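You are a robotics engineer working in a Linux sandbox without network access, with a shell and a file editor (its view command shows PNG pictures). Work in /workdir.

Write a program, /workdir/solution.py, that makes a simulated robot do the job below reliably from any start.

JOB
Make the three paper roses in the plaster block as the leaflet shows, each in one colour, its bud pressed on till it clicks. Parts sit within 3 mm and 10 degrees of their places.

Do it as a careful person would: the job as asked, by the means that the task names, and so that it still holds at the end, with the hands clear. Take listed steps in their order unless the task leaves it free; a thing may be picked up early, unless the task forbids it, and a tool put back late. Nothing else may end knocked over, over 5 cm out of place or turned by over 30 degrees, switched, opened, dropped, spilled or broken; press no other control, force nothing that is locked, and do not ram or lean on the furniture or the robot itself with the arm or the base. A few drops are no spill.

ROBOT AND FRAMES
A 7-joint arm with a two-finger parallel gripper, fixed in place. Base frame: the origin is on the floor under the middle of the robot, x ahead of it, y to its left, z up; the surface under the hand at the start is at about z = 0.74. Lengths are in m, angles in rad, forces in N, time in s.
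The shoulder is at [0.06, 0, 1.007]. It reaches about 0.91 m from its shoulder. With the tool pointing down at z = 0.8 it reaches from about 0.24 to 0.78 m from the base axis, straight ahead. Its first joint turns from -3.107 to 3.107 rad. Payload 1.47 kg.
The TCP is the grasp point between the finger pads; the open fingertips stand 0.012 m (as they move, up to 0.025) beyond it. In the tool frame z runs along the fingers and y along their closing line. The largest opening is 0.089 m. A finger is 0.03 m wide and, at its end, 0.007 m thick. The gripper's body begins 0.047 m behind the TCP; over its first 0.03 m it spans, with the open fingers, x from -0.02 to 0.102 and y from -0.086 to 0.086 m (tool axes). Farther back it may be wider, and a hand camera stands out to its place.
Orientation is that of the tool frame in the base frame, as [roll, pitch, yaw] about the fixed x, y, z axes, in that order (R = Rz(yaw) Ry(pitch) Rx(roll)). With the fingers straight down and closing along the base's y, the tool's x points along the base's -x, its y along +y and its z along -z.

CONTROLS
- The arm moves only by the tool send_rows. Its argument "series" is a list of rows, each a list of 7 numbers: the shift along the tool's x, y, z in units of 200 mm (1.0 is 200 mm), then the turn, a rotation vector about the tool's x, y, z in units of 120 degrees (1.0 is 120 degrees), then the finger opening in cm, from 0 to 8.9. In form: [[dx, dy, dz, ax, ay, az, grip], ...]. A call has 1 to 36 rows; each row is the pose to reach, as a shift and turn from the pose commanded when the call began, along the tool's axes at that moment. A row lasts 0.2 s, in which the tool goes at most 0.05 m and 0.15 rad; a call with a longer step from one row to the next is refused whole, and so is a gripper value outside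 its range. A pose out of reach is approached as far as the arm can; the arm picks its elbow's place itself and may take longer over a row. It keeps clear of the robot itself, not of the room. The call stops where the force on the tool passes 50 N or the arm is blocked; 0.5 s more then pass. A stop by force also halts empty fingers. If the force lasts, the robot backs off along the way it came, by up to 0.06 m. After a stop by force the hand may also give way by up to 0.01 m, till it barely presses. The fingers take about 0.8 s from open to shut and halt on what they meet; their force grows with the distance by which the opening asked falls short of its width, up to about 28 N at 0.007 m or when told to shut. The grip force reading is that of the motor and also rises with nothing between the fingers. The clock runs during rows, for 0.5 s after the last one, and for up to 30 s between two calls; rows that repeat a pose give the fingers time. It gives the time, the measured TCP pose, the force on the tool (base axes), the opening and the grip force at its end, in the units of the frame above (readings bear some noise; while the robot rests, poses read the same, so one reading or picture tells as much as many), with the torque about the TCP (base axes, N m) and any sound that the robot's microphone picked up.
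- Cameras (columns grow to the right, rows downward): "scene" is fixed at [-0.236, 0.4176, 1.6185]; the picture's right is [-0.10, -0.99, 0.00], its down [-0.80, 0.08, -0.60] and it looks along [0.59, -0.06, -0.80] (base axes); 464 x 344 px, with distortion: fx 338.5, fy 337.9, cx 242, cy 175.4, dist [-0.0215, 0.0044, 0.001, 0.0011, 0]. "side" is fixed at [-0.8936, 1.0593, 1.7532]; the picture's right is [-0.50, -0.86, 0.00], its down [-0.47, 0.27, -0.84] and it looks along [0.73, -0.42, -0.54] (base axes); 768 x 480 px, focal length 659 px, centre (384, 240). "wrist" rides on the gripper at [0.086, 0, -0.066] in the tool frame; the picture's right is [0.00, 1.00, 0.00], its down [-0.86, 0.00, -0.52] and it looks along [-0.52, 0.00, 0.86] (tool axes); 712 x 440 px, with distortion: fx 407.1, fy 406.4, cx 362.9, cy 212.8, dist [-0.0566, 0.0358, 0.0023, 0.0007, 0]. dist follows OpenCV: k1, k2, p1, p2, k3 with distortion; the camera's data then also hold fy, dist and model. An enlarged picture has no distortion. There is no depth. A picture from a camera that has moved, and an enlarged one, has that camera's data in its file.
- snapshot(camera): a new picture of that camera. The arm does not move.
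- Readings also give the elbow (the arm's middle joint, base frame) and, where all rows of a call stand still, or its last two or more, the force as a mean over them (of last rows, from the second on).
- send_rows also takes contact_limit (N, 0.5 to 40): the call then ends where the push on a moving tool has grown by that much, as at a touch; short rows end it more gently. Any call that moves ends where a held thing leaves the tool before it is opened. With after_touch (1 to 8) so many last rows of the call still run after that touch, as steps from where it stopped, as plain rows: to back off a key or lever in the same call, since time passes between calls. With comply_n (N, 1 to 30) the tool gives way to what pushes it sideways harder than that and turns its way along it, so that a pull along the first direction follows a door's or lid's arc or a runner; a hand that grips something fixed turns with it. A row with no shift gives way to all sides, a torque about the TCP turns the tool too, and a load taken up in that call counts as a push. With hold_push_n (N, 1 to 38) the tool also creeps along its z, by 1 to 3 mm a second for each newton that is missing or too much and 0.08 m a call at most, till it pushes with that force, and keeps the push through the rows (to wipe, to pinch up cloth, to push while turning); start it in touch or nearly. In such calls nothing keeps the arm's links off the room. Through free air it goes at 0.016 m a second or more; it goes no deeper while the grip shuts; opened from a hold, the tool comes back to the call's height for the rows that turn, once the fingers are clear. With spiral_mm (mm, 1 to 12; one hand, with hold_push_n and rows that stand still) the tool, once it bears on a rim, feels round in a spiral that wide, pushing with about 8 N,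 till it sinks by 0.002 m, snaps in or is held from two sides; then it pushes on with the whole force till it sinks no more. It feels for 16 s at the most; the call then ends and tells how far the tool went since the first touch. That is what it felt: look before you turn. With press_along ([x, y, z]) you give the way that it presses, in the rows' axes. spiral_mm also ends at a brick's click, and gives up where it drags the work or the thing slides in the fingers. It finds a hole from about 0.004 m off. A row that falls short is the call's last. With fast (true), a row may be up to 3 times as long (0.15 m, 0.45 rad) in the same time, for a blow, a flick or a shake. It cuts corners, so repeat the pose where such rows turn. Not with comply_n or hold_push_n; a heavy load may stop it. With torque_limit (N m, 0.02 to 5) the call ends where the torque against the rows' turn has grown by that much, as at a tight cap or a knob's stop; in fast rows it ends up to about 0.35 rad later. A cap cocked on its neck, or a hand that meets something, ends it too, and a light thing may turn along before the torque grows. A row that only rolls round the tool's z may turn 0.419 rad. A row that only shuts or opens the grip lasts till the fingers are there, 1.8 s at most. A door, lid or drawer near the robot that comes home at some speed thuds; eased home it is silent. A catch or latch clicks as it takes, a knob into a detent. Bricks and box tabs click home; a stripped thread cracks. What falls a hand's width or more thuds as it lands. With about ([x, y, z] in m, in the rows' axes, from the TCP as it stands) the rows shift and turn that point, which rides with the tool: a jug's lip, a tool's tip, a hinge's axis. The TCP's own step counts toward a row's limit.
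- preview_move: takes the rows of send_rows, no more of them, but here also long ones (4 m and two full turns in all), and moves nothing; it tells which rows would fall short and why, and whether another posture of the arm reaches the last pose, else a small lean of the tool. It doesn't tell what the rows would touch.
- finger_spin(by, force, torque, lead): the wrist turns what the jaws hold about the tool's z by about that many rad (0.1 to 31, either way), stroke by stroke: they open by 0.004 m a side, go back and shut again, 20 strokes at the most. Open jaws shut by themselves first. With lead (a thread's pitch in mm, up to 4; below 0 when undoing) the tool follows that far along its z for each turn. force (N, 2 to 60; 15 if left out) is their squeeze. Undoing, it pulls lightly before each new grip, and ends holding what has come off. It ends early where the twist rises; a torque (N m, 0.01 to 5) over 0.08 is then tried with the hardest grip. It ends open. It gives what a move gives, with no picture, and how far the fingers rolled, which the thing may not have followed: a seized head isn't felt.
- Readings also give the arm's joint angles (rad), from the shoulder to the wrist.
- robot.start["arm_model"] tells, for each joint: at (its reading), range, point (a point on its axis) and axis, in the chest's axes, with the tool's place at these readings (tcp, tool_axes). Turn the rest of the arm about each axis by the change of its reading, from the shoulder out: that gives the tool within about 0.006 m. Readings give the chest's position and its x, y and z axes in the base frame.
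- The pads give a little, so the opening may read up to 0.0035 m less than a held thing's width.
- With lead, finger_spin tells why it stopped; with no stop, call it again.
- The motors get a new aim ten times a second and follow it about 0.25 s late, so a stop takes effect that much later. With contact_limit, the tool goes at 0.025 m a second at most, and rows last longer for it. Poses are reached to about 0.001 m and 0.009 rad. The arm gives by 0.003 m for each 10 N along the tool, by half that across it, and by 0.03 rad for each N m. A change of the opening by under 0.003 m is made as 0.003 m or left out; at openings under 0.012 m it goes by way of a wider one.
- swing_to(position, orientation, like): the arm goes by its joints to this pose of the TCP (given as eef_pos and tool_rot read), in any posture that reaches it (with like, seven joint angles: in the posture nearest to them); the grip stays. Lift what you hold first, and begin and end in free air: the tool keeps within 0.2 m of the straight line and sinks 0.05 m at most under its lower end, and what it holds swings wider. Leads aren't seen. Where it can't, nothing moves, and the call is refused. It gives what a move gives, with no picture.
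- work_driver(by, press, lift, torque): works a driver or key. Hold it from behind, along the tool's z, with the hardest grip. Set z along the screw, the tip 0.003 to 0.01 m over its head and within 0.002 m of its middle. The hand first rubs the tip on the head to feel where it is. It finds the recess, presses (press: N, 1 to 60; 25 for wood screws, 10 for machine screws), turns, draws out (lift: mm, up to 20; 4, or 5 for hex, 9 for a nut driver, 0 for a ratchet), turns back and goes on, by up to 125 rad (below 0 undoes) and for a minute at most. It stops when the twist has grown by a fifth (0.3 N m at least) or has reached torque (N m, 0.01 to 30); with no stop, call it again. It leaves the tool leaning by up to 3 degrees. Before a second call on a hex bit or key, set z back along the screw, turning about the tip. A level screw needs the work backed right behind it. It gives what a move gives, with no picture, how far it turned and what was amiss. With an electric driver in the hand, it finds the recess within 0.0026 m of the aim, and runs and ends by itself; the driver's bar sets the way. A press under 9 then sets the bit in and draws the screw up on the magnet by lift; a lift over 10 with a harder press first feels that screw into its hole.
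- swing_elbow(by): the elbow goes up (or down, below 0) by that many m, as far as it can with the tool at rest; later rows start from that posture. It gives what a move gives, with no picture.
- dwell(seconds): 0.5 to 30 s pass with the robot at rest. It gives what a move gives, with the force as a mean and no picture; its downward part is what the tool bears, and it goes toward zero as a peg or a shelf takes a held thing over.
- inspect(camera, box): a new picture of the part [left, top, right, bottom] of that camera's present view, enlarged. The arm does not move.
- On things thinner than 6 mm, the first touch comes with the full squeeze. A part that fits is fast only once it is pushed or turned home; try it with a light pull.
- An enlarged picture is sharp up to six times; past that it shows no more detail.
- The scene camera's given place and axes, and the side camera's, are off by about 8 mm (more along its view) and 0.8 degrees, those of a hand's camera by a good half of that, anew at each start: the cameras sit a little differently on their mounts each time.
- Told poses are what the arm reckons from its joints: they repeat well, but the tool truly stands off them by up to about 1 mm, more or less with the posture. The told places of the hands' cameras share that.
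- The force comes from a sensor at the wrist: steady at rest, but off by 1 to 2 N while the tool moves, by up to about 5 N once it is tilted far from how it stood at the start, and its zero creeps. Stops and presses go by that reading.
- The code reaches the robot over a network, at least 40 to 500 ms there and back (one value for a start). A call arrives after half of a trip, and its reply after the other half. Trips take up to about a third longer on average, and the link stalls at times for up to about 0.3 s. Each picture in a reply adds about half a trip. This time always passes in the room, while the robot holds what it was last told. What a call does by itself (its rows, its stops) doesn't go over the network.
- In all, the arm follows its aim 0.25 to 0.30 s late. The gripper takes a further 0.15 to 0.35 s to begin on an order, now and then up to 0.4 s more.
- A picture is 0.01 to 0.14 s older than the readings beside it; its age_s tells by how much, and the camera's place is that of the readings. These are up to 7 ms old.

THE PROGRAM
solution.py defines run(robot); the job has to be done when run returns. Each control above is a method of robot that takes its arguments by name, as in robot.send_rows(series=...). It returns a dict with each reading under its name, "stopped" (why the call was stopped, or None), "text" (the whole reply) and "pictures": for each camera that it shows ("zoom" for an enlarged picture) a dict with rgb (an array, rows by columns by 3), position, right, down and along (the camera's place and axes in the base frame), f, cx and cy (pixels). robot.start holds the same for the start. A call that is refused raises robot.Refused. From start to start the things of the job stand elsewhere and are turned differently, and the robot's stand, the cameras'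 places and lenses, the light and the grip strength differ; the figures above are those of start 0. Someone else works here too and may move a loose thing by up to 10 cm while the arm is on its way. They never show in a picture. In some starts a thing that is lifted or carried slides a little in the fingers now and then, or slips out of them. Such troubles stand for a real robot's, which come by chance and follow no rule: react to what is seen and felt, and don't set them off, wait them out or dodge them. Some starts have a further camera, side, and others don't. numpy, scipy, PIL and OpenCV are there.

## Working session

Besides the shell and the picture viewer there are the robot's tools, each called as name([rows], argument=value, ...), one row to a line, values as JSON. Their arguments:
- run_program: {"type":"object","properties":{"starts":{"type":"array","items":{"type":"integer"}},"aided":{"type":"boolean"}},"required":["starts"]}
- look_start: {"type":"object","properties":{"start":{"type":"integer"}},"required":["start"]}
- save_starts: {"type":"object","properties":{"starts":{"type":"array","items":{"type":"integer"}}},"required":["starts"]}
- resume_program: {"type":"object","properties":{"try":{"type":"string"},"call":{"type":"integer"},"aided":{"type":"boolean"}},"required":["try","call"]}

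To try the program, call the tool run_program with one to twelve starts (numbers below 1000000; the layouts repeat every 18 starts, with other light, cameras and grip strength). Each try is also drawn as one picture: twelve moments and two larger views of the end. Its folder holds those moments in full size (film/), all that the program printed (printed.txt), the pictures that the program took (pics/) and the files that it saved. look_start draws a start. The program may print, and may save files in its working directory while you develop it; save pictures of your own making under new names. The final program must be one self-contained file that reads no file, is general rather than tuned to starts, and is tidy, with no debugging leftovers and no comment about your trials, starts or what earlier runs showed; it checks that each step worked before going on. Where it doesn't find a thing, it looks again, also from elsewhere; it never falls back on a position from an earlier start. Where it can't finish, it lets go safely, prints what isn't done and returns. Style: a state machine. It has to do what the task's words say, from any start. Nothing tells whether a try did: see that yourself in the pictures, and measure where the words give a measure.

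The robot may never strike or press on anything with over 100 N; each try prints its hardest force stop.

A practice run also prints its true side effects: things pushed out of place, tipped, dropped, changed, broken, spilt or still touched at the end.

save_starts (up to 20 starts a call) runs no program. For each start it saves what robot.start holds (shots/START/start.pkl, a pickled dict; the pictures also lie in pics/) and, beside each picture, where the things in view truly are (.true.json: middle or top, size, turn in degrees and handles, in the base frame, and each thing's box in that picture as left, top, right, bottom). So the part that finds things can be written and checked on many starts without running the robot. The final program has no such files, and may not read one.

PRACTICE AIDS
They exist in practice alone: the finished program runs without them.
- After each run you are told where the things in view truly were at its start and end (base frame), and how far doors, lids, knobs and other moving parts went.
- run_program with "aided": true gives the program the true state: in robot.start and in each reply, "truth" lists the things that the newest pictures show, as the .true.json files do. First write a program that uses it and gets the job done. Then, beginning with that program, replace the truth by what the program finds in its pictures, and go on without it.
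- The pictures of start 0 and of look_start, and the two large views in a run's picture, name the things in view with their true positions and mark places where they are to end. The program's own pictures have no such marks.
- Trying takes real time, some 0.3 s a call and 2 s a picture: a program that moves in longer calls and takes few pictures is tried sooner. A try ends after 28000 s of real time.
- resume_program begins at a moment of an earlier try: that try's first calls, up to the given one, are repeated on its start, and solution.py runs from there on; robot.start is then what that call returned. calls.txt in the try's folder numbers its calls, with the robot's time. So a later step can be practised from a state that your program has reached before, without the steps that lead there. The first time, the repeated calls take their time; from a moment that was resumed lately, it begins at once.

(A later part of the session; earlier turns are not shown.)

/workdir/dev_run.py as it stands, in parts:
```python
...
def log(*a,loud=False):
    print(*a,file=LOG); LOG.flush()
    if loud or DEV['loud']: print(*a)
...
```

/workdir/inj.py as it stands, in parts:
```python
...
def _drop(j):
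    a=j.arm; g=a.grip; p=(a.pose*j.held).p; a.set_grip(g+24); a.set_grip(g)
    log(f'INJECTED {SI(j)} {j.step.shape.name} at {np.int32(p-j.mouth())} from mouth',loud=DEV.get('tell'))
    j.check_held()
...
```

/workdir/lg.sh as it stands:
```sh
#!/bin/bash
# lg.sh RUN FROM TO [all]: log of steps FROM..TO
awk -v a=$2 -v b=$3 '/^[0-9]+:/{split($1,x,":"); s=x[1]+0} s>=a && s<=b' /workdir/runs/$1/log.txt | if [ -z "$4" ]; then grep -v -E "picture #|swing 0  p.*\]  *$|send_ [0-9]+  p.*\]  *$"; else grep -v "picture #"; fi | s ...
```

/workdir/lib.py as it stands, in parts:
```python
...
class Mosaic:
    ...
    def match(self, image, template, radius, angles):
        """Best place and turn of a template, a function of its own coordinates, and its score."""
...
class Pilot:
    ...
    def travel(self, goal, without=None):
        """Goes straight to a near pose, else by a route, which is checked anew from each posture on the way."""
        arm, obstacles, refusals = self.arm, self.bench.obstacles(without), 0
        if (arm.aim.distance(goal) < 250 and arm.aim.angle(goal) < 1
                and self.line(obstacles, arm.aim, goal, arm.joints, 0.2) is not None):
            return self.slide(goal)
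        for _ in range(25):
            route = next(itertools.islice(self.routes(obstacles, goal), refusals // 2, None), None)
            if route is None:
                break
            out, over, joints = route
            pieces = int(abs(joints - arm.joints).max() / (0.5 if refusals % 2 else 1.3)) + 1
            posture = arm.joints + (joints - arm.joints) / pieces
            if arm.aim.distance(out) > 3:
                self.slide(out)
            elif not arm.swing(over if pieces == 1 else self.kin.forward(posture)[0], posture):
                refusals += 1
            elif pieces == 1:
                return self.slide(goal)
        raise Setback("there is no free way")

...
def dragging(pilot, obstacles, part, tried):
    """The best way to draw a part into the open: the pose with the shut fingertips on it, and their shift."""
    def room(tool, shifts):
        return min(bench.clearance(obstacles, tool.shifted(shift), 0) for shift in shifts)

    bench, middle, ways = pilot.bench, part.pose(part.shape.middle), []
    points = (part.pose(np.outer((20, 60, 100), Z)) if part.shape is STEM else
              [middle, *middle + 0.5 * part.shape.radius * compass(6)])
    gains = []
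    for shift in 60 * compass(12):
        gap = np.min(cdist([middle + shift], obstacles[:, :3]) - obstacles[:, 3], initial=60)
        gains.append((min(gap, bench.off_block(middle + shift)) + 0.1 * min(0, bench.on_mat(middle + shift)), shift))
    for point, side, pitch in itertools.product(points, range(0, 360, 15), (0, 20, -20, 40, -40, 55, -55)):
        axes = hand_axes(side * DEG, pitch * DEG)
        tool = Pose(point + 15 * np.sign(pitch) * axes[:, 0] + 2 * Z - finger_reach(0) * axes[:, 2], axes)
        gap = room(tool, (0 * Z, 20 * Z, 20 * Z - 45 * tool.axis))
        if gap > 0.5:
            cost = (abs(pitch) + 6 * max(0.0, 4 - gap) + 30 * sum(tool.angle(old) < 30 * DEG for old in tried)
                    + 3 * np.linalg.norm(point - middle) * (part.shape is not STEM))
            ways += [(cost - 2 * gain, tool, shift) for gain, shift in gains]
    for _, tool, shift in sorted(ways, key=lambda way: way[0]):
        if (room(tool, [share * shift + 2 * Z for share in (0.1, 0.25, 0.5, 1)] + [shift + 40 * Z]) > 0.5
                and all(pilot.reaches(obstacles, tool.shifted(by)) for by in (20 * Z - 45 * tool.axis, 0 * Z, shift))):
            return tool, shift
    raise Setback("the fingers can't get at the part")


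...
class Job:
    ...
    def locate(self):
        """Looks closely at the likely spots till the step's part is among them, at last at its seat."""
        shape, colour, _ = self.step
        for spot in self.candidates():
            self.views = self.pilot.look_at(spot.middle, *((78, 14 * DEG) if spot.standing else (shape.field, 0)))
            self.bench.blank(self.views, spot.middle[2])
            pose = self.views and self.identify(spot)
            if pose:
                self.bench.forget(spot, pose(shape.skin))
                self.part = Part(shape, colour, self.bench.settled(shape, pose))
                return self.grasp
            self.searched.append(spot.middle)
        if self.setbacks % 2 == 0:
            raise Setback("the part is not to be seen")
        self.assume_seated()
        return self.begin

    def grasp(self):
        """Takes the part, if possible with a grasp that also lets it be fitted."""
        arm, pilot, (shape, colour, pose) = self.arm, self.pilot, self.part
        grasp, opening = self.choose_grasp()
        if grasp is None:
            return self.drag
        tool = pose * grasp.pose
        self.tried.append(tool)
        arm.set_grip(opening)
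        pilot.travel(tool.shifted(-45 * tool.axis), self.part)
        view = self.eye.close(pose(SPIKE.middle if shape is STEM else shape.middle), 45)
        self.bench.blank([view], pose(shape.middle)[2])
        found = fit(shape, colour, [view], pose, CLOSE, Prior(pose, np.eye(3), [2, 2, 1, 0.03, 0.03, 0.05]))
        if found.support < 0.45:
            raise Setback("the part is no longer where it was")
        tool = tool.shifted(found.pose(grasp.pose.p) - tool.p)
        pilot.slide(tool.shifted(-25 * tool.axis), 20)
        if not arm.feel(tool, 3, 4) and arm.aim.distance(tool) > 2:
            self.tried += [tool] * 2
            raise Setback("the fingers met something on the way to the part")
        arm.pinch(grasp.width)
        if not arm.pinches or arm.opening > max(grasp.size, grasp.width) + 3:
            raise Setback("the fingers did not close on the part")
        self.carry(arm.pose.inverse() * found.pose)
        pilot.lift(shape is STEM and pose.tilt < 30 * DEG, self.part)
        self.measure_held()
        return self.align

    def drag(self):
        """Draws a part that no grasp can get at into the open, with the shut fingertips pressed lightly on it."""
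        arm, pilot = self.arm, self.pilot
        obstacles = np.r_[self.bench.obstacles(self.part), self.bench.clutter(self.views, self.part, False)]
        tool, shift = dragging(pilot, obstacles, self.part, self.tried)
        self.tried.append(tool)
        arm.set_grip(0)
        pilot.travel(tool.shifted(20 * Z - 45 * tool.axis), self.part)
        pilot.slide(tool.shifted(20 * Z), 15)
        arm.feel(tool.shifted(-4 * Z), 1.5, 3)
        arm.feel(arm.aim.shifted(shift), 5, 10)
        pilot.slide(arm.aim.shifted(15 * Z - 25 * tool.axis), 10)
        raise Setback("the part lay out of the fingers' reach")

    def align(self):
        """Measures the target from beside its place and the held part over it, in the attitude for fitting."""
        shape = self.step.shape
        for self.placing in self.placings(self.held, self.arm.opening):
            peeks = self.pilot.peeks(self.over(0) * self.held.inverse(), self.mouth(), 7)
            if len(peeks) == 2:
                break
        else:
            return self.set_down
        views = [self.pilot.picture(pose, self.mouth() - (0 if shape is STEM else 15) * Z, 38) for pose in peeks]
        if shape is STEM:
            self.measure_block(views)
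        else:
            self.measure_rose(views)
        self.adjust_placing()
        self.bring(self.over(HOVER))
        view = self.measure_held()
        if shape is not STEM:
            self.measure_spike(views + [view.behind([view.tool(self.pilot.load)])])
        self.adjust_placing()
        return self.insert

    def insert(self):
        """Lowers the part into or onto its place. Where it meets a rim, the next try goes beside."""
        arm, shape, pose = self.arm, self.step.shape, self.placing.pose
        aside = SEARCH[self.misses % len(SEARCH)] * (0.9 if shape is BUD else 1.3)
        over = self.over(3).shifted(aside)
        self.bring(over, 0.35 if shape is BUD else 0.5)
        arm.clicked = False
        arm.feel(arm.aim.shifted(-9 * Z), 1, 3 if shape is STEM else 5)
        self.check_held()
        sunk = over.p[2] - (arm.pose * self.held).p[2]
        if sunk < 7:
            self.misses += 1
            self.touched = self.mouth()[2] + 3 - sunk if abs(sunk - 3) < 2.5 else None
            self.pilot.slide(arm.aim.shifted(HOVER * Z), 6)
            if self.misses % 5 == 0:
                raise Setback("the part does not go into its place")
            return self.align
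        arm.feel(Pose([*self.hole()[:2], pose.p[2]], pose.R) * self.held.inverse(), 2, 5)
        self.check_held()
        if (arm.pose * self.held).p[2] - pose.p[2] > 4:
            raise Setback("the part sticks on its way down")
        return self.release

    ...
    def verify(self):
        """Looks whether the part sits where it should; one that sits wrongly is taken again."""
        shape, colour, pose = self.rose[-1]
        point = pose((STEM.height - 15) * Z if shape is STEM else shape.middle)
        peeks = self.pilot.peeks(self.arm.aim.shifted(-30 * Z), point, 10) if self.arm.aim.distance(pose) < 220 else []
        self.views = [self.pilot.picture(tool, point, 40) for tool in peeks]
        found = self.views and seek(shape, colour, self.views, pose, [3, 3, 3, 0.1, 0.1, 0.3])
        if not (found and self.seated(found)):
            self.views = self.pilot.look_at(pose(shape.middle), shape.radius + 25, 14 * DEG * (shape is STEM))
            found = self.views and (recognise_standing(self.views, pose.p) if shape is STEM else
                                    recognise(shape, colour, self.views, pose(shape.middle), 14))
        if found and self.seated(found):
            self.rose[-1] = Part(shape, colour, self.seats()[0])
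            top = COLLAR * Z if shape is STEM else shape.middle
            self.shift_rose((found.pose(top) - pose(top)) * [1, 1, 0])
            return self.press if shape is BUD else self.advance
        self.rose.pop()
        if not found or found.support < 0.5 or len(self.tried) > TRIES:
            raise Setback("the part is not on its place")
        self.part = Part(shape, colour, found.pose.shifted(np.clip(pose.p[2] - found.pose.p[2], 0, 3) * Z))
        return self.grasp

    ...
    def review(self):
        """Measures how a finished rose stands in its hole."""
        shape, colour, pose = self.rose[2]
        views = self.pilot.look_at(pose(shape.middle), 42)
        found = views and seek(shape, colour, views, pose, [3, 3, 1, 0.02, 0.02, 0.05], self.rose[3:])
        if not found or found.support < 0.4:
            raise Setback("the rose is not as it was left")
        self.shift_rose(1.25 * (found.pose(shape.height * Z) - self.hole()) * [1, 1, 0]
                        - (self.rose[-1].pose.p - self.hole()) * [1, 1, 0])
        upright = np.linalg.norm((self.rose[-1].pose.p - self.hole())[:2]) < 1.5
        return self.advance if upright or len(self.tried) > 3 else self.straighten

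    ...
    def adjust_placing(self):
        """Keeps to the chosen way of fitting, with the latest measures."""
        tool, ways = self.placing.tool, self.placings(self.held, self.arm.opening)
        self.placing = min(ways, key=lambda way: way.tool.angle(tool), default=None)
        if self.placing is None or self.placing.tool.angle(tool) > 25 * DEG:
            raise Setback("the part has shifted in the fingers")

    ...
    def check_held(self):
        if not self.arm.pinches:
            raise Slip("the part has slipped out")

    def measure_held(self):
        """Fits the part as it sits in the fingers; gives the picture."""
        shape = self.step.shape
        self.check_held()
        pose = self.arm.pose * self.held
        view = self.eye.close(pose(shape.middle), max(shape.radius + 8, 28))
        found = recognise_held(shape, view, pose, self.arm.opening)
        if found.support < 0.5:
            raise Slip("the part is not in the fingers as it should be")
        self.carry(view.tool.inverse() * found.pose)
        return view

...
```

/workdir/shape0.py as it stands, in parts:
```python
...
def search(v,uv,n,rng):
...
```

run_program(starts=[30,31,32,33,34,35,36,37,38,39])

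```text
start 30: the program ran to its end; ended at 2068 s after 1379 calls; force stops 0; side effects: none; picture: runs/032_start30/film.png
truly, at the start (base frame, m): plaster block middle [0.428, 0.384, 0.765], turned -103.0 degrees; rose stem middle [0.203, 0.68, 0.815], turned -42.0 degrees; green calyx middle [0.206, 0.55, 0.763], turned -42.0 degrees; red large petal ring middle [0.079, 0.583, 0.755], turned -39.0 degrees; red medium petal ring middle [0.707, -0.027, 0.754], turned -137.0 degrees; red small petal ring middle [0.257, 0.692, 0.756], turned -147.0 degrees; rose stem middle [0.336, 0.559, 0.815], turned -42.0 degrees; green calyx middle [0.208, 0.419, 0.763], turned -42.0 degrees; cream large petal ring middle [0.257, 0.596, 0.756], turned 135.0 degrees; cream medium petal ring middle [0.49, 0.133, 0.756], turned 76.0 degrees; cream small petal ring middle [0.637, 0.182, 0.756], turned -124.0 degrees; rose stem middle [0.626, 0.267, 0.815], turned -36.0 degrees; green calyx middle [0.773, 0.162, 0.763], turned -36.0 degrees; pink large petal ring middle [0.672, 0.315, 0.751], turned 153.0 degrees; pink medium petal ring middle [0.157, 0.644, 0.756], turned 172.0 degrees; pink small petal ring middle [0.556, 0.078, 0.756], turned 87.0 degrees
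truly, at the end (base frame, m): plaster block middle [0.428, 0.384, 0.765], turned -103.0 degrees; rose stem middle [0.412, 0.307, 0.825], turned -103.0 degrees; green calyx middle [0.448, 0.362, 0.794], turned 74.0 degrees; red large petal ring middle [0.448, 0.458, 0.877], turned -74.0 degrees; red medium petal ring middle [0.448, 0.458, 0.883], turned 14.0 degrees; red small petal ring middle [0.448, 0.458, 0.888], turned -73.0 degrees; rose stem middle [0.429, 0.382, 0.825], turned -104.0 degrees; green calyx middle [0.501, 0.416, 0.745], turned 92.0 degrees; cream large petal ring middle [0.257, 0.596, 0.756], turned 135.0 degrees; cream medium petal ring middle [0.49, 0.133, 0.756], turned 76.0 degrees; cream small petal ring middle [0.637, 0.182, 0.756], turned -124.0 degrees; rose stem middle [0.447, 0.46, 0.825], turned -102.0 degrees; green calyx middle [0.448, 0.459, 0.868], turned 16.0 degrees; pink large petal ring middle [0.672, 0.315, 0.751], turned 153.0 degrees; pink medium petal ring middle [0.157, 0.644, 0.756], turned 172.0 degrees; pink small petal ring middle [0.556, 0.078, 0.756], turned 87.0 degrees
GAVE UP calyx 1
GAVE UP calyx 2
GAVE UP bud 0
The three roses are made.
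END left 0 calls 1379 pictures 471 t 2068 real 3299 cpu 373

start 31: the program ran to its end; ended at 2499 s after 1658 calls; force stops 0; side effects: none; picture: runs/032_start31/film.png
truly, at the start (base frame, m): plaster block middle [0.469, 0.003, 0.765], turned -40.0 degrees; rose stem middle [0.569, 0.417, 0.815], turned -100.0 degrees; green calyx middle [0.46, 0.344, 0.763], turned -100.0 degrees; red large petal ring middle [0.47, 0.226, 0.755], turned 55.0 degrees; red medium petal ring middle [0.619, -0.329, 0.754], turned 29.0 degrees; red small petal ring middle [0.389, 0.488, 0.756], turned 128.0 degrees; rose stem middle [0.539, 0.239, 0.815], turned -100.0 degrees; green calyx middle [0.352, 0.271, 0.763], turned -100.0 degrees; cream large petal ring middle [0.554, 0.328, 0.767], turned -100.0 degrees; cream medium petal ring middle [0.526, -0.35, 0.756], turned 110.0 degrees; cream small petal ring middle [0.457, -0.356, 0.756], turned -146.0 degrees; rose stem middle [0.567, -0.251, 0.815], turned -98.0 degrees; green calyx middle [0.544, -0.43, 0.763], turned -98.0 degrees; pink large petal ring middle [0.473, -0.239, 0.767], turned -98.0 degrees; pink medium petal ring middle [0.598, 0.194, 0.751], turned 25.0 degrees; pink small petal ring middle [0.343, -0.292, 0.756], turned 176.0 degrees
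truly, at the end (base frame, m): plaster block middle [0.469, 0.003, 0.765], turned -40.0 degrees; rose stem middle [0.469, 0.005, 0.824], turned -40.0 degrees; green calyx middle [0.482, -0.078, 0.745], turned 32.0 degrees; red large petal ring middle [0.409, 0.054, 0.877], turned -129.0 degrees; red medium petal ring middle [0.409, 0.053, 0.883], turned -99.0 degrees; red small petal ring middle [0.409, 0.053, 0.888], turned 110.0 degrees; rose stem middle [0.408, 0.054, 0.824], turned -40.0 degrees; green calyx middle [0.469, 0.007, 0.868], turned -160.0 degrees; cream large petal ring middle [0.468, 0.009, 0.878], turned -70.0 degrees; cream medium petal ring middle [0.465, 0.03, 0.888], turned -100.0 degrees; cream small petal ring middle [0.457, -0.356, 0.756], turned -146.0 degrees; rose stem middle [0.531, -0.048, 0.824], turned -39.0 degrees; green calyx middle [0.409, 0.054, 0.868], turned -160.0 degrees; pink large petal ring middle [0.473, -0.239, 0.767], turned -98.0 degrees; pink medium petal ring middle [0.596, 0.194, 0.751], turned 24.0 degrees; pink small petal ring middle [0.343, -0.292, 0.756], turned 176.0 degrees
GAVE UP calyx 2
GAVE UP medium ring 1
The three roses are made.
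END left 0 calls 1658 pictures 570 t 2499 real 3973 cpu 500

start 32: the program ran to its end; ended at 2874 s after 1446 calls; force stops 0; side effects: none; picture: runs/032_start32/film.png
truly, at the start (base frame, m): plaster block middle [0.434, -0.057, 0.765], turned 4.0 degrees; rose stem middle [0.513, 0.322, 0.815], turned -104.0 degrees; green calyx middle [0.399, 0.258, 0.763], turned -104.0 degrees; red large petal ring middle [0.403, 0.152, 0.755], turned -17.0 degrees; red medium petal ring middle [0.536, -0.246, 0.756], turned -92.0 degrees; red small petal ring middle [0.373, 0.374, 0.756], turned -141.0 degrees; rose stem middle [0.469, 0.147, 0.815], turned -104.0 degrees; green calyx middle [0.285, 0.193, 0.763], turned -104.0 degrees; cream large petal ring middle [0.491, 0.235, 0.767], turned -104.0 degrees; cream medium petal ring middle [0.294, -0.366, 0.756], turned 105.0 degrees; cream small petal ring middle [0.388, -0.269, 0.756], turned 141.0 degrees; rose stem middle [0.493, -0.25, 0.815], turned -90.0 degrees; green calyx middle [0.493, -0.43, 0.763], turned -90.0 degrees; pink large petal ring middle [0.4, -0.443, 0.756], turned 30.0 degrees; pink medium petal ring middle [0.252, 0.319, 0.753], turned -36.0 degrees; pink small petal ring middle [0.265, -0.44, 0.756], turned -149.0 degrees
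truly, at the end (base frame, m): plaster block middle [0.434, -0.057, 0.765], turned 4.0 degrees; rose stem middle [0.513, 0.322, 0.815], turned -104.0 degrees; green calyx middle [0.431, -0.056, 0.868], turned 180.0 degrees; red large petal ring middle [0.513, -0.05, 0.877], turned -33.0 degrees; red medium petal ring middle [0.514, -0.05, 0.883], turned 177.0 degrees; red small petal ring middle [0.514, -0.051, 0.888], turned -42.0 degrees; rose stem middle [0.513, -0.051, 0.825], turned 178.0 degrees; green calyx middle [0.514, -0.05, 0.868], turned -122.0 degrees; cream large petal ring middle [0.396, -0.062, 0.817], turned 115.0 degrees; cream medium petal ring middle [0.294, -0.366, 0.756], turned 105.0 degrees; cream small petal ring middle [0.388, -0.269, 0.756], turned 141.0 degrees; rose stem middle [0.432, -0.056, 0.825], turned -176.0 degrees; green calyx middle [0.385, 0.014, 0.745], turned 173.0 degrees; pink large petal ring middle [0.4, -0.443, 0.756], turned 30.0 degrees; pink medium petal ring middle [0.252, 0.319, 0.753], turned -35.0 degrees; pink small petal ring middle [0.265, -0.44, 0.756], turned -149.0 degrees
GAVE UP stem 2
GAVE UP large ring 1
GAVE UP bud 0
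The three roses are made.
END left 0 calls 1446 pictures 534 t 2874 real 4147 cpu 606

start 33: the program ran to its end; ended at 1357 s after 951 calls; force stops 0; side effects: none; picture: runs/032_start33/film.png
truly, at the start (base frame, m): plaster block middle [0.354, 0.404, 0.765], turned 172.0 degrees; rose stem middle [0.069, 0.733, 0.815], turned -31.0 degrees; green calyx middle [0.096, 0.605, 0.763], turned -31.0 degrees; red large petal ring middle [0.025, 0.535, 0.756], turned -173.0 degrees; red medium petal ring middle [0.474, 0.118, 0.756], turned 36.0 degrees; red small petal ring middle [-0.027, 0.69, 0.752], turned -164.0 degrees; rose stem middle [0.223, 0.639, 0.815], turned -31.0 degrees; green calyx middle [0.124, 0.477, 0.763], turned -31.0 degrees; cream large petal ring middle [0.146, 0.686, 0.767], turned -31.0 degrees; cream medium petal ring middle [0.595, 0.143, 0.756], turned 35.0 degrees; cream small petal ring middle [0.393, 0.152, 0.756], turned 47.0 degrees; rose stem middle [0.523, 0.306, 0.815], turned -34.0 degrees; green calyx middle [0.673, 0.207, 0.763], turned -34.0 degrees; pink large petal ring middle [0.596, 0.227, 0.755], turned -36.0 degrees; pink medium petal ring middle [-0.075, 0.612, 0.752], turned 132.0 degrees; pink small petal ring middle [0.577, 0.009, 0.756], turned -12.0 degrees
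truly, at the end (base frame, m): plaster block middle [0.354, 0.404, 0.765], turned 172.0 degrees; rose stem middle [0.432, 0.395, 0.824], turned 33.0 degrees; green calyx middle [0.278, 0.412, 0.868], turned -128.0 degrees; red large petal ring middle [0.279, 0.412, 0.877], turned 142.0 degrees; red medium petal ring middle [0.279, 0.412, 0.883], turned 52.0 degrees; red small petal ring middle [0.279, 0.412, 0.888], turned -39.0 degrees; rose stem middle [0.355, 0.404, 0.824], turned -8.0 degrees; green calyx middle [0.439, 0.371, 0.795], turned -107.0 degrees; cream large petal ring middle [0.354, 0.404, 0.877], turned -38.0 degrees; cream medium petal ring middle [0.354, 0.405, 0.883], turned -128.0 degrees; cream small petal ring middle [0.355, 0.405, 0.888], turned -38.0 degrees; rose stem middle [0.277, 0.414, 0.824], turned -8.0 degrees; green calyx middle [0.355, 0.405, 0.868], turned 173.0 degrees; pink large petal ring middle [0.596, 0.227, 0.755], turned -36.0 degrees; pink medium petal ring middle [-0.075, 0.612, 0.752], turned 132.0 degrees; pink small petal ring middle [0.577, 0.009, 0.756], turned -12.0 degrees
GAVE UP calyx 2
GAVE UP bud 1
GAVE UP None 0
The three roses are made.
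END left 0 calls 951 pictures 293 t 1357 real 2238 cpu 156

start 34: the program ran to its end; ended at 2095 s after 1337 calls; force stops 0; side effects: none; picture: runs/032_start34/film.png
truly, at the start (base frame, m): plaster block middle [0.467, 0.263, 0.765], turned 68.0 degrees; rose stem middle [0.206, 0.619, 0.815], turned -41.0 degrees; green calyx middle [0.212, 0.488, 0.763], turned -41.0 degrees; red large petal ring middle [0.335, 0.434, 0.755], turned 138.0 degrees; red medium petal ring middle [0.667, -0.045, 0.756], turned -3.0 degrees; red small petal ring middle [0.218, 0.665, 0.756], turned -131.0 degrees; rose stem middle [0.343, 0.502, 0.815], turned -41.0 degrees; green calyx middle [0.218, 0.358, 0.763], turned -41.0 degrees; cream large petal ring middle [0.274, 0.56, 0.767], turned -41.0 degrees; cream medium petal ring middle [0.579, -0.063, 0.756], turned 118.0 degrees; cream small petal ring middle [0.685, 0.074, 0.756], turned 31.0 degrees; rose stem middle [0.684, 0.186, 0.815], turned -54.0 degrees; green calyx middle [0.79, 0.04, 0.763], turned -54.0 degrees; pink large petal ring middle [0.575, 0.129, 0.755], turned 71.0 degrees; pink medium petal ring middle [0.173, 0.441, 0.756], turned -138.0 degrees; pink small petal ring middle [0.534, -0.013, 0.756], turned -80.0 degrees
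truly, at the end (base frame, m): plaster block middle [0.467, 0.263, 0.765], turned 68.0 degrees; rose stem middle [0.437, 0.189, 0.824], turned -119.0 degrees; green calyx middle [0.468, 0.263, 0.868], turned -49.0 degrees; red large petal ring middle [0.497, 0.336, 0.877], turned 158.0 degrees; red medium petal ring middle [0.497, 0.336, 0.883], turned 68.0 degrees; red small petal ring middle [0.497, 0.336, 0.888], turned 158.0 degrees; rose stem middle [0.468, 0.263, 0.824], turned -111.0 degrees; green calyx middle [0.437, 0.19, 0.868], turned -56.0 degrees; cream large petal ring middle [0.468, 0.262, 0.877], turned 98.0 degrees; cream medium petal ring middle [0.468, 0.262, 0.883], turned 129.0 degrees; cream small petal ring middle [0.468, 0.262, 0.888], turned -22.0 degrees; rose stem middle [0.497, 0.337, 0.824], turned -110.0 degrees; green calyx middle [0.498, 0.337, 0.868], turned -172.0 degrees; pink large petal ring middle [0.437, 0.19, 0.877], turned -22.0 degrees; pink medium petal ring middle [0.483, 0.139, 0.75], turned -116.0 degrees; pink small petal ring middle [0.534, -0.013, 0.756], turned -80.0 degrees
GAVE UP medium ring 2
The three roses are made.
END left 0 calls 1336 pictures 442 t 2095 real 3244 cpu 218

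start 35: the program ran to its end; ended at 2061 s after 1367 calls; force stops 0; side effects: none; picture: runs/032_start35/film.png
truly, at the start (base frame, m): plaster block middle [0.497, 0.092, 0.765], turned 32.0 degrees; rose stem middle [0.529, 0.506, 0.815], turned -92.0 degrees; green calyx middle [0.432, 0.419, 0.763], turned -92.0 degrees; red large petal ring middle [0.361, 0.543, 0.755], turned -131.0 degrees; red medium petal ring middle [0.597, -0.252, 0.751], turned 73.0 degrees; red small petal ring middle [0.373, 0.402, 0.756], turned -51.0 degrees; rose stem middle [0.524, 0.326, 0.815], turned -92.0 degrees; green calyx middle [0.335, 0.332, 0.763], turned -92.0 degrees; cream large petal ring middle [0.5, 0.419, 0.756], turned -171.0 degrees; cream medium petal ring middle [0.277, -0.255, 0.753], turned 100.0 degrees; cream small petal ring middle [0.334, -0.008, 0.751], turned 172.0 degrees; rose stem middle [0.532, -0.07, 0.815], turned -91.0 degrees; green calyx middle [0.531, -0.25, 0.763], turned -91.0 degrees; pink large petal ring middle [0.464, -0.082, 0.755], turned -158.0 degrees; pink medium petal ring middle [0.473, 0.538, 0.756], turned 49.0 degrees; pink small petal ring middle [0.322, -0.103, 0.756], turned -103.0 degrees
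truly, at the end (base frame, m): plaster block middle [0.497, 0.092, 0.765], turned 32.0 degrees; rose stem middle [0.497, 0.092, 0.824], turned -155.0 degrees; green calyx middle [0.496, 0.091, 0.868], turned 100.0 degrees; red large petal ring middle [0.562, 0.132, 0.877], turned 3.0 degrees; red medium petal ring middle [0.562, 0.131, 0.883], turned 94.0 degrees; red small petal ring middle [0.562, 0.131, 0.888], turned -117.0 degrees; rose stem middle [0.526, 0.327, 0.816], turned -92.0 degrees; green calyx middle [0.562, 0.131, 0.868], turned -86.0 degrees; cream large petal ring middle [0.497, 0.092, 0.877], turned -58.0 degrees; cream medium petal ring middle [0.497, 0.091, 0.883], turned 33.0 degrees; cream small petal ring middle [0.497, 0.092, 0.888], turned 123.0 degrees; rose stem middle [0.564, 0.133, 0.825], turned -138.0 degrees; green calyx middle [0.545, 0.127, 0.808], turned -135.0 degrees; pink large petal ring middle [0.464, -0.082, 0.755], turned -158.0 degrees; pink medium petal ring middle [0.473, 0.538, 0.756], turned 49.0 degrees; pink small petal ring middle [0.322, -0.103, 0.756], turned -103.0 degrees
GAVE UP stem 2
The three roses are made.
END left 0 calls 1366 pictures 455 t 2061 real 3359 cpu 386

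start 36: the program ran to its end; ended at 2028 s after 1387 calls; force stops 0; side effects: none; picture: runs/032_start36/film.png
truly, at the start (base frame, m): plaster block middle [0.428, 0.411, 0.765], turned 25.0 degrees; rose stem middle [0.165, 0.719, 0.815], turned -40.0 degrees; green calyx middle [0.173, 0.588, 0.763], turned -40.0 degrees; red large petal ring middle [0.277, 0.501, 0.755], turned -171.0 degrees; red medium petal ring middle [0.487, 0.148, 0.756], turned -3.0 degrees; red small petal ring middle [0.086, 0.485, 0.756], turned -73.0 degrees; rose stem middle [0.303, 0.603, 0.815], turned -40.0 degrees; green calyx middle [0.181, 0.458, 0.763], turned -40.0 degrees; cream large petal ring middle [0.234, 0.661, 0.767], turned -40.0 degrees; cream medium petal ring middle [0.391, 0.123, 0.753], turned 112.0 degrees; cream small petal ring middle [0.59, 0.354, 0.756], turned -141.0 degrees; rose stem middle [0.576, 0.294, 0.815], turned -46.0 degrees; green calyx middle [0.7, 0.165, 0.763], turned -46.0 degrees; pink large petal ring middle [0.624, 0.211, 0.757], turned 129.0 degrees; pink medium petal ring middle [0.032, 0.591, 0.756], turned 52.0 degrees; pink small petal ring middle [0.639, 0.043, 0.756], turned 101.0 degrees
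truly, at the end (base frame, m): plaster block middle [0.428, 0.411, 0.765], turned 25.0 degrees; rose stem middle [0.428, 0.411, 0.824], turned 24.0 degrees; green calyx middle [0.428, 0.412, 0.868], turned 85.0 degrees; red large petal ring middle [0.36, 0.381, 0.878], turned 114.0 degrees; red medium petal ring middle [0.371, 0.385, 0.891], turned -47.0 degrees; red small petal ring middle [0.086, 0.485, 0.756], turned -73.0 degrees; rose stem middle [0.501, 0.446, 0.825], turned 26.0 degrees; green calyx middle [0.502, 0.448, 0.868], turned 86.0 degrees; cream large petal ring middle [0.428, 0.412, 0.877], turned 56.0 degrees; cream medium petal ring middle [0.428, 0.411, 0.883], turned 147.0 degrees; cream small petal ring middle [0.428, 0.411, 0.888], turned 61.0 degrees; rose stem middle [0.357, 0.379, 0.825], turned 25.0 degrees; green calyx middle [0.357, 0.38, 0.868], turned 85.0 degrees; pink large petal ring middle [0.597, 0.446, 0.749], turned -55.0 degrees; pink medium petal ring middle [0.032, 0.591, 0.756], turned 52.0 degrees; pink small petal ring middle [0.639, 0.043, 0.756], turned 101.0 degrees
GAVE UP large ring 2
GAVE UP medium ring 0
The three roses are made.
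END left 0 calls 1382 pictures 471 t 2028 real 3374 cpu 350

start 37: the program ran to its end; ended at 2063 s after 1323 calls; force stops 0; side effects: none; picture: runs/032_start37/film.png
truly, at the start (base frame, m): plaster block middle [0.421, 0.383, 0.765], turned 83.0 degrees; rose stem middle [0.171, 0.723, 0.815], turned -38.0 degrees; green calyx middle [0.183, 0.592, 0.763], turned -38.0 degrees; red large petal ring middle [0.226, 0.532, 0.756], turned 140.0 degrees; red medium petal ring middle [0.571, 0.201, 0.756], turned -61.0 degrees; red small petal ring middle [0.161, 0.406, 0.751], turned -116.0 degrees; rose stem middle [0.312, 0.612, 0.815], turned -38.0 degrees; green calyx middle [0.195, 0.462, 0.763], turned -38.0 degrees; cream large petal ring middle [0.242, 0.667, 0.767], turned -38.0 degrees; cream medium petal ring middle [0.674, 0.294, 0.756], turned 150.0 degrees; cream small petal ring middle [0.38, 0.161, 0.752], turned 153.0 degrees; rose stem middle [0.612, 0.289, 0.815], turned -51.0 degrees; green calyx middle [0.726, 0.15, 0.763], turned -51.0 degrees; pink large petal ring middle [0.591, 0.049, 0.757], turned 165.0 degrees; pink medium petal ring middle [0.129, 0.495, 0.757], turned -164.0 degrees; pink small petal ring middle [0.507, 0.015, 0.751], turned 97.0 degrees
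truly, at the end (base frame, m): plaster block middle [0.421, 0.383, 0.765], turned 83.0 degrees; rose stem middle [0.411, 0.304, 0.824], turned -97.0 degrees; green calyx middle [0.421, 0.384, 0.868], turned -96.0 degrees; red large petal ring middle [0.431, 0.464, 0.877], turned -67.0 degrees; red medium petal ring middle [0.431, 0.464, 0.883], turned 142.0 degrees; red small petal ring middle [0.43, 0.464, 0.888], turned 113.0 degrees; rose stem middle [0.431, 0.463, 0.824], turned -95.0 degrees; green calyx middle [0.43, 0.464, 0.868], turned 24.0 degrees; cream large petal ring middle [0.421, 0.384, 0.877], turned 52.0 degrees; cream medium petal ring middle [0.42, 0.384, 0.883], turned -97.0 degrees; cream small petal ring middle [0.42, 0.384, 0.888], turned -127.0 degrees; rose stem middle [0.421, 0.384, 0.824], turned -97.0 degrees; green calyx middle [0.349, 0.491, 0.745], turned -32.0 degrees; pink large petal ring middle [0.591, 0.049, 0.757], turned 165.0 degrees; pink medium petal ring middle [0.125, 0.499, 0.757], turned -163.0 degrees; pink small petal ring middle [0.506, 0.016, 0.751], turned 98.0 degrees
GAVE UP calyx 2
The three roses are made.
END left 0 calls 1323 pictures 415 t 2063 real 3159 cpu 247

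start 38: the program ran to its end; ended at 3548 s after 1830 calls; force stops 0; side effects: none; picture: runs/032_start38/film.png
truly, at the start (base frame, m): plaster block middle [0.486, -0.044, 0.765], turned 18.0 degrees; rose stem middle [0.543, 0.355, 0.815], turned -95.0 degrees; green calyx middle [0.44, 0.274, 0.763], turned -95.0 degrees; red large petal ring middle [0.409, 0.147, 0.755], turned 90.0 degrees; red medium petal ring middle [0.599, -0.282, 0.752], turned 169.0 degrees; red small petal ring middle [0.312, 0.397, 0.756], turned -34.0 degrees; rose stem middle [0.528, 0.176, 0.815], turned -95.0 degrees; green calyx middle [0.338, 0.192, 0.763], turned -95.0 degrees; cream large petal ring middle [0.535, 0.266, 0.767], turned -95.0 degrees; cream medium petal ring middle [0.297, -0.267, 0.756], turned -8.0 degrees; cream small petal ring middle [0.4, -0.325, 0.756], turned -162.0 degrees; rose stem middle [0.522, -0.218, 0.815], turned -80.0 degrees; green calyx middle [0.554, -0.395, 0.763], turned -80.0 degrees; pink large petal ring middle [0.402, -0.405, 0.755], turned -175.0 degrees; pink medium petal ring middle [0.283, 0.314, 0.752], turned -72.0 degrees; pink small petal ring middle [0.334, -0.353, 0.756], turned 145.0 degrees
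truly, at the end (base frame, m): plaster block middle [0.486, -0.044, 0.765], turned 18.0 degrees; rose stem middle [0.562, -0.018, 0.824], turned -161.0 degrees; green calyx middle [0.562, -0.017, 0.868], turned 79.0 degrees; red large petal ring middle [0.562, -0.017, 0.877], turned -11.0 degrees; red medium petal ring middle [0.562, -0.018, 0.883], turned -41.0 degrees; red small petal ring middle [0.562, -0.018, 0.888], turned -71.0 degrees; rose stem middle [0.485, -0.043, 0.825], turned -145.0 degrees; green calyx middle [0.483, -0.041, 0.868], turned -147.0 degrees; cream large petal ring middle [0.483, -0.041, 0.877], turned -177.0 degrees; cream medium petal ring middle [0.483, -0.041, 0.883], turned -146.0 degrees; cream small petal ring middle [0.483, -0.041, 0.888], turned 140.0 degrees; rose stem middle [0.409, -0.069, 0.824], turned -165.0 degrees; pink large petal ring middle [0.41, -0.069, 0.877], turned 48.0 degrees; pink medium petal ring middle [0.409, -0.069, 0.883], turned -161.0 degrees; pink small petal ring middle [0.409, -0.07, 0.888], turned 49.0 degrees; red rose bud middle [0.511, -0.097, 0.748], turned 106.0 degrees
GAVE UP bud 0
GAVE UP bud 1
The three roses are made.
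END left 0 calls 1830 pictures 632 t 3547 real 5140 cpu 405

start 39: the program ran to its end; ended at 2080 s after 1408 calls; force stops 0; side effects: none; picture: runs/032_start39/film.png
truly, at the start (base frame, m): plaster block middle [0.438, 0.327, 0.765], turned 17.0 degrees; rose stem middle [0.199, 0.616, 0.815], turned -46.0 degrees; green calyx middle [0.193, 0.485, 0.763], turned -46.0 degrees; red large petal ring middle [0.07, 0.543, 0.755], turned 155.0 degrees; red medium petal ring middle [0.419, 0.082, 0.753], turned 32.0 degrees; red small petal ring middle [0.046, 0.437, 0.756], turned 84.0 degrees; rose stem middle [0.324, 0.486, 0.815], turned -46.0 degrees; green calyx middle [0.187, 0.355, 0.763], turned -46.0 degrees; cream large petal ring middle [0.261, 0.551, 0.767], turned -46.0 degrees; cream medium petal ring middle [0.507, 0.095, 0.756], turned 25.0 degrees; cream small petal ring middle [0.475, -0.007, 0.752], turned -9.0 degrees; rose stem middle [0.615, 0.244, 0.815], turned -54.0 degrees; green calyx middle [0.722, 0.098, 0.763], turned -54.0 degrees; pink large petal ring middle [0.542, 0.225, 0.755], turned -133.0 degrees; pink medium petal ring middle [0.119, 0.594, 0.756], turned -36.0 degrees; pink small petal ring middle [0.659, 0.135, 0.756], turned 104.0 degrees
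truly, at the end (base frame, m): plaster block middle [0.438, 0.327, 0.765], turned 17.0 degrees; rose stem middle [0.438, 0.327, 0.824], turned 17.0 degrees; green calyx middle [0.438, 0.327, 0.868], turned 86.0 degrees; red large petal ring middle [0.362, 0.305, 0.877], turned 167.0 degrees; red medium petal ring middle [0.362, 0.305, 0.883], turned 78.0 degrees; red small petal ring middle [0.362, 0.306, 0.888], turned 107.0 degrees; rose stem middle [0.516, 0.352, 0.824], turned 3.0 degrees; green calyx middle [0.517, 0.355, 0.868], turned -168.0 degrees; cream large petal ring middle [0.438, 0.327, 0.877], turned 105.0 degrees; cream medium petal ring middle [0.438, 0.328, 0.883], turned 137.0 degrees; cream small petal ring middle [0.438, 0.327, 0.888], turned 167.0 degrees; rose stem middle [0.362, 0.305, 0.824], turned 17.0 degrees; green calyx middle [0.361, 0.306, 0.868], turned 77.0 degrees; pink large petal ring middle [0.49, 0.33, 0.806], turned -135.0 degrees; pink medium petal ring middle [0.119, 0.594, 0.756], turned -36.0 degrees; pink small petal ring middle [0.659, 0.135, 0.756], turned 104.0 degrees
GAVE UP large ring 2
GAVE UP bud 1
The three roses are made.
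END left 0 calls 1407 pictures 457 t 2079 real 3387 cpu 357
```

```bash
cd /workdir && cat > sm.py <<'EOF'
"""sm.py PREFIX [all]: one line per step with setbacks"""
import glob,re,sys
short={'the part is not to be seen':'unseen','the part is not on its place':'notplace','the part has slipped out':'slip','the part is no longer where it was':'moved','the fingers met something on the way to the part':'met','the fingers did not close on the part':'noclose','there is no free way':'noway','the rose is not as it was left':'rose?','the part is not in the fingers as it should be':'held?',"the part lay out of the fingers' reach":'DRAG','the part has shifted in the fingers':'shift',"the fingers can't get at the part":'cantget','the part does not go into its place':'nogo','the part sticks on its way down':'sticks'}
ok=bad=0
for f in sorted(glob.glob(f'runs/{sys.argv[1]}*/log.txt')):
    steps={}; cur=None
    for l in open(f):
        m=re.match(r'^(\d+):(\w+) (.*?) call',l)
        if m: cur=int(m.group(1)); steps.setdefault(cur,[m.group(3)])
        if m and m.group(2)=='set_down': steps[cur].append('down')
        if l.startswith('INJECTED'): steps[cur].append('INJ'+re.search(r'\[.*\]',l).group(0).replace('  ',' '))
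        m=re.match(r'SETBACK \d+:(\w+).*?call \d+: (.*)',l)
        if m: steps[cur].append(short.get(m.group(2),m.group(1)+':'+m.group(2)[:40]))
        if l.startswith('GAVE') or l.startswith('Stopped') : steps[cur].append('**FAIL')
    for k,s in steps.items():
        t=' '.join(s); fail='FAIL' in t
        if 'INJ' in t: bad+=fail; ok+=not fail
        if fail or (len(sys.argv)>2 and len([x for x in s[1:] if x!='down'])): print(f[5:-8].replace('_start','_'),k,t.replace('slip down','sd'))
print('injected ok',ok,'failed',bad)
EOF
python3 sm.py 032 all
```

```text
032_30 0 stem 0 INJ[ 6 8 21] insert:the arm did not get there
032_30 3 calyx 0 INJ[ 1 -17 24] slip sd notplace
032_30 4 calyx 1 INJ[ 4 -10 22] slip sd notplace DRAG DRAG DRAG DRAG DRAG **FAIL
032_30 5 calyx 2 unseen DRAG DRAG DRAG DRAG DRAG DRAG **FAIL
032_30 12 small ring 0 INJ[-40 49 32] sd
032_30 15 bud 0 INJ[-8 27 16] slip sd notplace DRAG DRAG DRAG DRAG DRAG **FAIL
032_31 0 stem 0 INJ[ 140 -269  95] slip
032_31 2 stem 2 down INJ[-10  4 22] slip slip notplace down down
032_31 5 calyx 2 INJ[-22 -10 27] slip sd notplace noclose sd grasp:stopped in row 4: the held thing left th down grasp:stopped in row 4: the held thing left th down noclose **FAIL
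032_31 6 large ring 0 INJ[ 1 -20 25] slip sd notplace
032_31 7 large ring 1 INJ[-2 0 20] slip sd
032_31 9 medium ring 0 down INJ[ 7 -11 23] slip sd
032_31 10 medium ring 1 INJ[-4 20 25] slip sd notplace unseen notplace unseen notplace unseen **FAIL
032_32 2 stem 2 unseen notplace unseen notplace unseen notplace unseen **FAIL
032_32 3 calyx 0 INJ[-9 30 26] slip sd
032_32 4 calyx 1 grasp:stopped in row 4: the held thing left th down moved
032_32 7 large ring 1 INJ[-10 -3 21] slip sd notplace unseen notplace unseen notplace unseen **FAIL
032_32 15 bud 0 INJ[ 9 -12 17] slip sd DRAG DRAG DRAG DRAG DRAG DRAG **FAIL
032_33 5 calyx 2 sd notplace DRAG DRAG DRAG DRAG DRAG **FAIL
032_33 7 large ring 1 INJ[-117 158  70] sd down
032_33 16 bud 1 noway noway noway noway noway noway noway **FAIL
032_33 18 None 0 noway noway noway noway noway noway noway **FAIL
032_34 6 large ring 0 INJ[-23 -19 27] slip sd notplace moved down
032_34 7 large ring 1 INJ[-15 -18 24] slip sd notplace down
032_34 8 large ring 2 INJ[ 1 -5 21] slip sd
032_34 10 medium ring 1 INJ[ 71 -209 -40] sd
032_34 11 medium ring 2 INJ[ 11 -24 26] slip sd notplace met met met met met **FAIL
032_35 1 stem 1 grasp:stopped in row 6: the held thing left th
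032_35 2 stem 2 unseen grasp:stopped in row 6: the held thing left th unseen notplace unseen notplace unseen **FAIL
032_35 3 calyx 0 INJ[-14 -2 23] slip sd notplace
032_35 6 large ring 0 INJ[-16 -2 23] slip sd notplace
032_35 7 large ring 1 align:the held thing left the tool; the comman align:the held thing left the tool; the comman down
032_35 12 small ring 0 INJ[ -5 -32 27] slip sd down align:the held thing left the tool; the comman align:the held thing left the tool; the comman down
032_36 7 large ring 1 INJ[-93 120  3] sd
032_36 8 large ring 2 INJ[31 8 27] slip sd DRAG DRAG DRAG DRAG DRAG DRAG **FAIL
032_36 9 medium ring 0 INJ[ 2 2 21] slip sd notplace unseen notplace unseen notplace unseen **FAIL
032_36 13 small ring 1 INJ[ 1 -5 21] slip sd
032_36 16 bud 1 INJ[-21 24 15] slip sd DRAG unseen DRAG
032_37 3 calyx 0 INJ[-21  0 25] slip sd notplace
032_37 5 calyx 2 DRAG DRAG DRAG DRAG DRAG DRAG DRAG **FAIL
032_37 9 medium ring 0 INJ[-5 3 20] slip sd
032_37 10 medium ring 1 INJ[-20 -17 27] slip sd notplace down
032_37 12 small ring 0 INJ[-5 -5 20] slip sd
032_37 16 bud 1 INJ[-69 70 66] sd
032_38 1 stem 1 INJ[11 -3 22] slip slip notplace
032_38 2 stem 2 unseen notplace down
032_38 5 calyx 2 INJ[-14 19 25] slip sd notplace DRAG DRAG DRAG DRAG
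032_38 8 large ring 2 INJ[ -4 -209  -9] sd
032_38 15 bud 0 INJ[-68 -62 58] sd DRAG DRAG DRAG DRAG DRAG DRAG **FAIL
032_38 16 bud 1 unseen DRAG unseen DRAG unseen DRAG unseen **FAIL
032_39 3 calyx 0 INJ[ 1 -4 20] slip sd notplace
032_39 7 large ring 1 INJ[ 10 -19 24] slip sd notplace
032_39 8 large ring 2 INJ[-28 -18 27] slip sd DRAG DRAG notplace DRAG DRAG DRAG **FAIL
032_39 16 bud 1 INJ[-42 19 13] slip sd DRAG unseen DRAG DRAG notplace DRAG **FAIL
injected ok 30 failed 12
```

```bash
cd /workdir && ./lg.sh 032_start32 0 2 | grep -E "spots|standing|lying|^[0-9]|SETB" | cut -c1-170 | head -24; echo; ./lg.sh 032_start35 1 2 all | grep -v swing | cut -c1-190 | grep -A14 "1:grasp" | head -18;  ./lg.sh 032_start35 2 2 | grep -E "spots|standing|lying|^[0-9]|SETB" | cut -c1-170 | head -24
```

```text
0:survey stem 0 call 0 t 0 real 0
0:calibrate stem 0 call 32 t 45 real 52
 spots [(4, 495, -250, 30, 'S'), (4, 514, 323, 30, 'S'), (4, 470, 148, 30, 'S'), (4, 290, 200, 18, ''), (4, 496, -430, 17, ''), (4, 402, 262, 17, ''), (5, 408, 154, 24, '
 spots [(4, 469, 147, 30, 'S'), (4, 493, -249, 30, 'S'), (4, 513, 322, 30, 'S'), (4, 286, 192, 18, ''), (4, 400, 256, 18, ''), (4, 494, -432, 17, ''), (5, 402, 152, 25, '
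0:locate stem 0 call 46 t 75 real 126
 standing stem #[23, 22] sup 0.72 det 0.90 n 616 [469.68 147.32 744.96] tilt 0.0 spin -103.9 
 standing stem #[23, 22] sup 0.36 det 0.33 n 595 [421.04 235.38 742.9 ] tilt 1.7 spin 118.0 
0:grasp stem 0 call 51 t 92 real 145
0:align stem 0 call 61 t 113 real 167
0:align stem 0 call 61 t 113 real 167
0:insert stem 0 call 69 t 124 real 183
0:release stem 0 call 72 t 133 real 194
0:verify stem 0 call 74 t 137 real 198
1:locate stem 1 call 78 t 141 real 204
 standing stem #[32, 31] sup 0.71 det 0.89 n 621 [ 493.16 -250.22 744.97] tilt 0.1 spin -89.8 
1:grasp stem 1 call 83 t 149 real 214
1:align stem 1 call 91 t 163 real 231
1:align stem 1 call 91 t 163 real 231
1:insert stem 1 call 100 t 178 real 254
1:release stem 1 call 104 t 189 real 267
1:verify stem 1 call 106 t 193 real 272
2:locate stem 2 call 110 t 197 real 277
 standing stem #[41, 40] sup 0.49 det 0.32 n 622 [510.53 322.45 738.39] tilt 0.3 spin 88.1 
 lying stem #[40, 41] sup 0.30 det 0.25 n 614 [506.18 353.37 721.07] tilt 55.5 spin -68.2 

1:grasp stem 1 call 84 t 127 real 222
 choose_grasp (0.2s) cost 1.0 open 32 in part: [ 0. -6.42 137.68] tilt 165.0 spin 90.0 tool [522.82 506.82 883.69] tilt 165.0 spin -2.0
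 85 send_ 2 p [473.8 525.9 977.7] w 31.9/0 F [-0.4 0.2 0. ] 
 fit stem #[33] sup 0.90 det 0.85 n 250 [529.95 506.48 746.4 ] tilt 0.6 spin -91.9 moved [ 0.06 -0.02 0.39] 0.7deg
 89 send_ 2 p [515.1 506.9 907.5] w 31.9/0 F [-0.5 0.2 -0.2] 
 90 send_ 9 {'contact_limit': 4} p [522.4 507.2 884.5] w 31.9/0 F [-0.1 0.6 0.3] 
 91 send_ 2 p [522.4 507.1 884.3] w 4.0/26 F [-0.2 0.5 0.1] 
 92 send_ 6 p [521.8 506.9 938.7] w 0.0/23 F [ 0.1 -0.1 -0.6] STOP 6: the held thing left the tool; the commanded pose is now the measured one 
SETBACK 1:grasp stem call 92: STOP 6: the held thing left the tool; the commanded pose is now the measured one
1:recover stem 1 call 92 t 142 real 239
 93 send_ 4 p [522. 506.6 961.7] w 0.0/22 F [-0.6 0.1 -0.2] 
 94 send_ 6 p [ 521.7 506.3 1012.3] w 0.0/22 F [-0.2 -0.1 -0.4] 
1:survey stem 1 call 94 t 146 real 242
 98 send_ 2 p [ 67.8 -564.8 1102.7] w 0.0/22 F [-0.1 0.3 -0.2] 
 100 send_ 5 p [ 195.5 -548.5 1102.4] w 0.0/22 F [-0.2 0. -0.5] 
 102 send_ 5 p [ 315.5 -504.4 1103.4] w 0.0/22 F [-0.1 0.3 -0.2] 
 104 send_ 5 p [ 422.3 -433.4 1102.6] w 0.0/23 F [-0.4 0.2 0. ] 
 106 send_ 5 p [ 510.3 -341. 1103.2] w 0.0/23 F [-0.1 0.1 -0.2] 
2:locate stem 2 call 158 t 234 real 378
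SETBACK 2:locate stem call 158: the part is not to be seen
2:recover stem 2 call 158 t 234 real 378
2:survey stem 2 call 159 t 237 real 380
 spots [(4, 524, 326, 30, 'S'), (4, 334, 332, 17, ''), (4, 532, -250, 17, ''), (4, 432, 420, 16, ''), (5, 362, 544, 25, ''), (5, 600, -252, 19, ''), (5, 372, 402, 11, '')
2:locate stem 2 call 192 t 269 real 435
 standing stem #[73, 74] sup 0.69 det 0.89 n 611 [524.16 326.77 745.79] tilt 0.0 spin -91.5 
 standing stem #[73, 74] sup 0.30 det 0.33 n 543 [444.33 401.87 744.4 ] tilt 1.6 spin -158.4 
2:grasp stem 2 call 197 t 286 real 455
SETBACK 2:grasp stem call 204: STOP 6: the held thing left the tool; the commanded pose is now the measured one
2:recover stem 2 call 204 t 301 real 469
2:survey stem 2 call 206 t 304 real 473
 spots [(4, 526, 326, 30, 'S'), (4, 532, -250, 18, ''), (4, 432, 420, 18, ''), (4, 336, 332, 17, ''), (5, 362, 544, 25, ''), (5, 600, -252, 17, ''), (5, 372, 402, 12, '')
2:locate stem 2 call 238 t 337 real 548
 standing stem #[91, 92] sup 0.40 det 0.26 n 614 [520.96 328.09 753.03] tilt 2.0 spin 149.2 
 standing stem #[91, 92] sup 0.32 det 0.27 n 587 [450.85 402.87 744.13] tilt 3.2 spin -118.7 
 lying stem #[91, 92] sup 0.29 det 0.33 n 576 [526.51 269.81 742. ] tilt 91.7 spin -31.5 
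 standing stem #[93, 94] sup 0.27 det 0.36 n 433 [424.55 405.97 745.07] tilt 2.0 spin 89.5 
 standing stem #[94, 93] sup 0.32 det 0.23 n 626 [335.83 332.35 747.2 ] tilt 1.9 spin -4.6 
 lying stem #[93, 94] sup 0.22 det 0.33 n 598 [291.76 305.16 752.41] tilt 88.0 spin -79.5 
 standing stem #[95, 96] sup 0.31 det 0.33 n 637 [ 529.19 -248.58 749.39] tilt 0.2 spin -59.1 
 lying stem #[95, 96] sup 0.32 det 0.32 n 620 [ 529.42 -301.93 735.85] tilt 72.4 spin -167.6 
 standing stem #[98, 97] sup 0.30 det 0.26 n 615 [431.87 421.21 741.62] tilt 1.0 spin -48.1 
 lying stem #[97, 98] sup 0.24 det 0.33 n 593 [457.09 402.36 785.06] tilt 114.4 spin -161.6 
```

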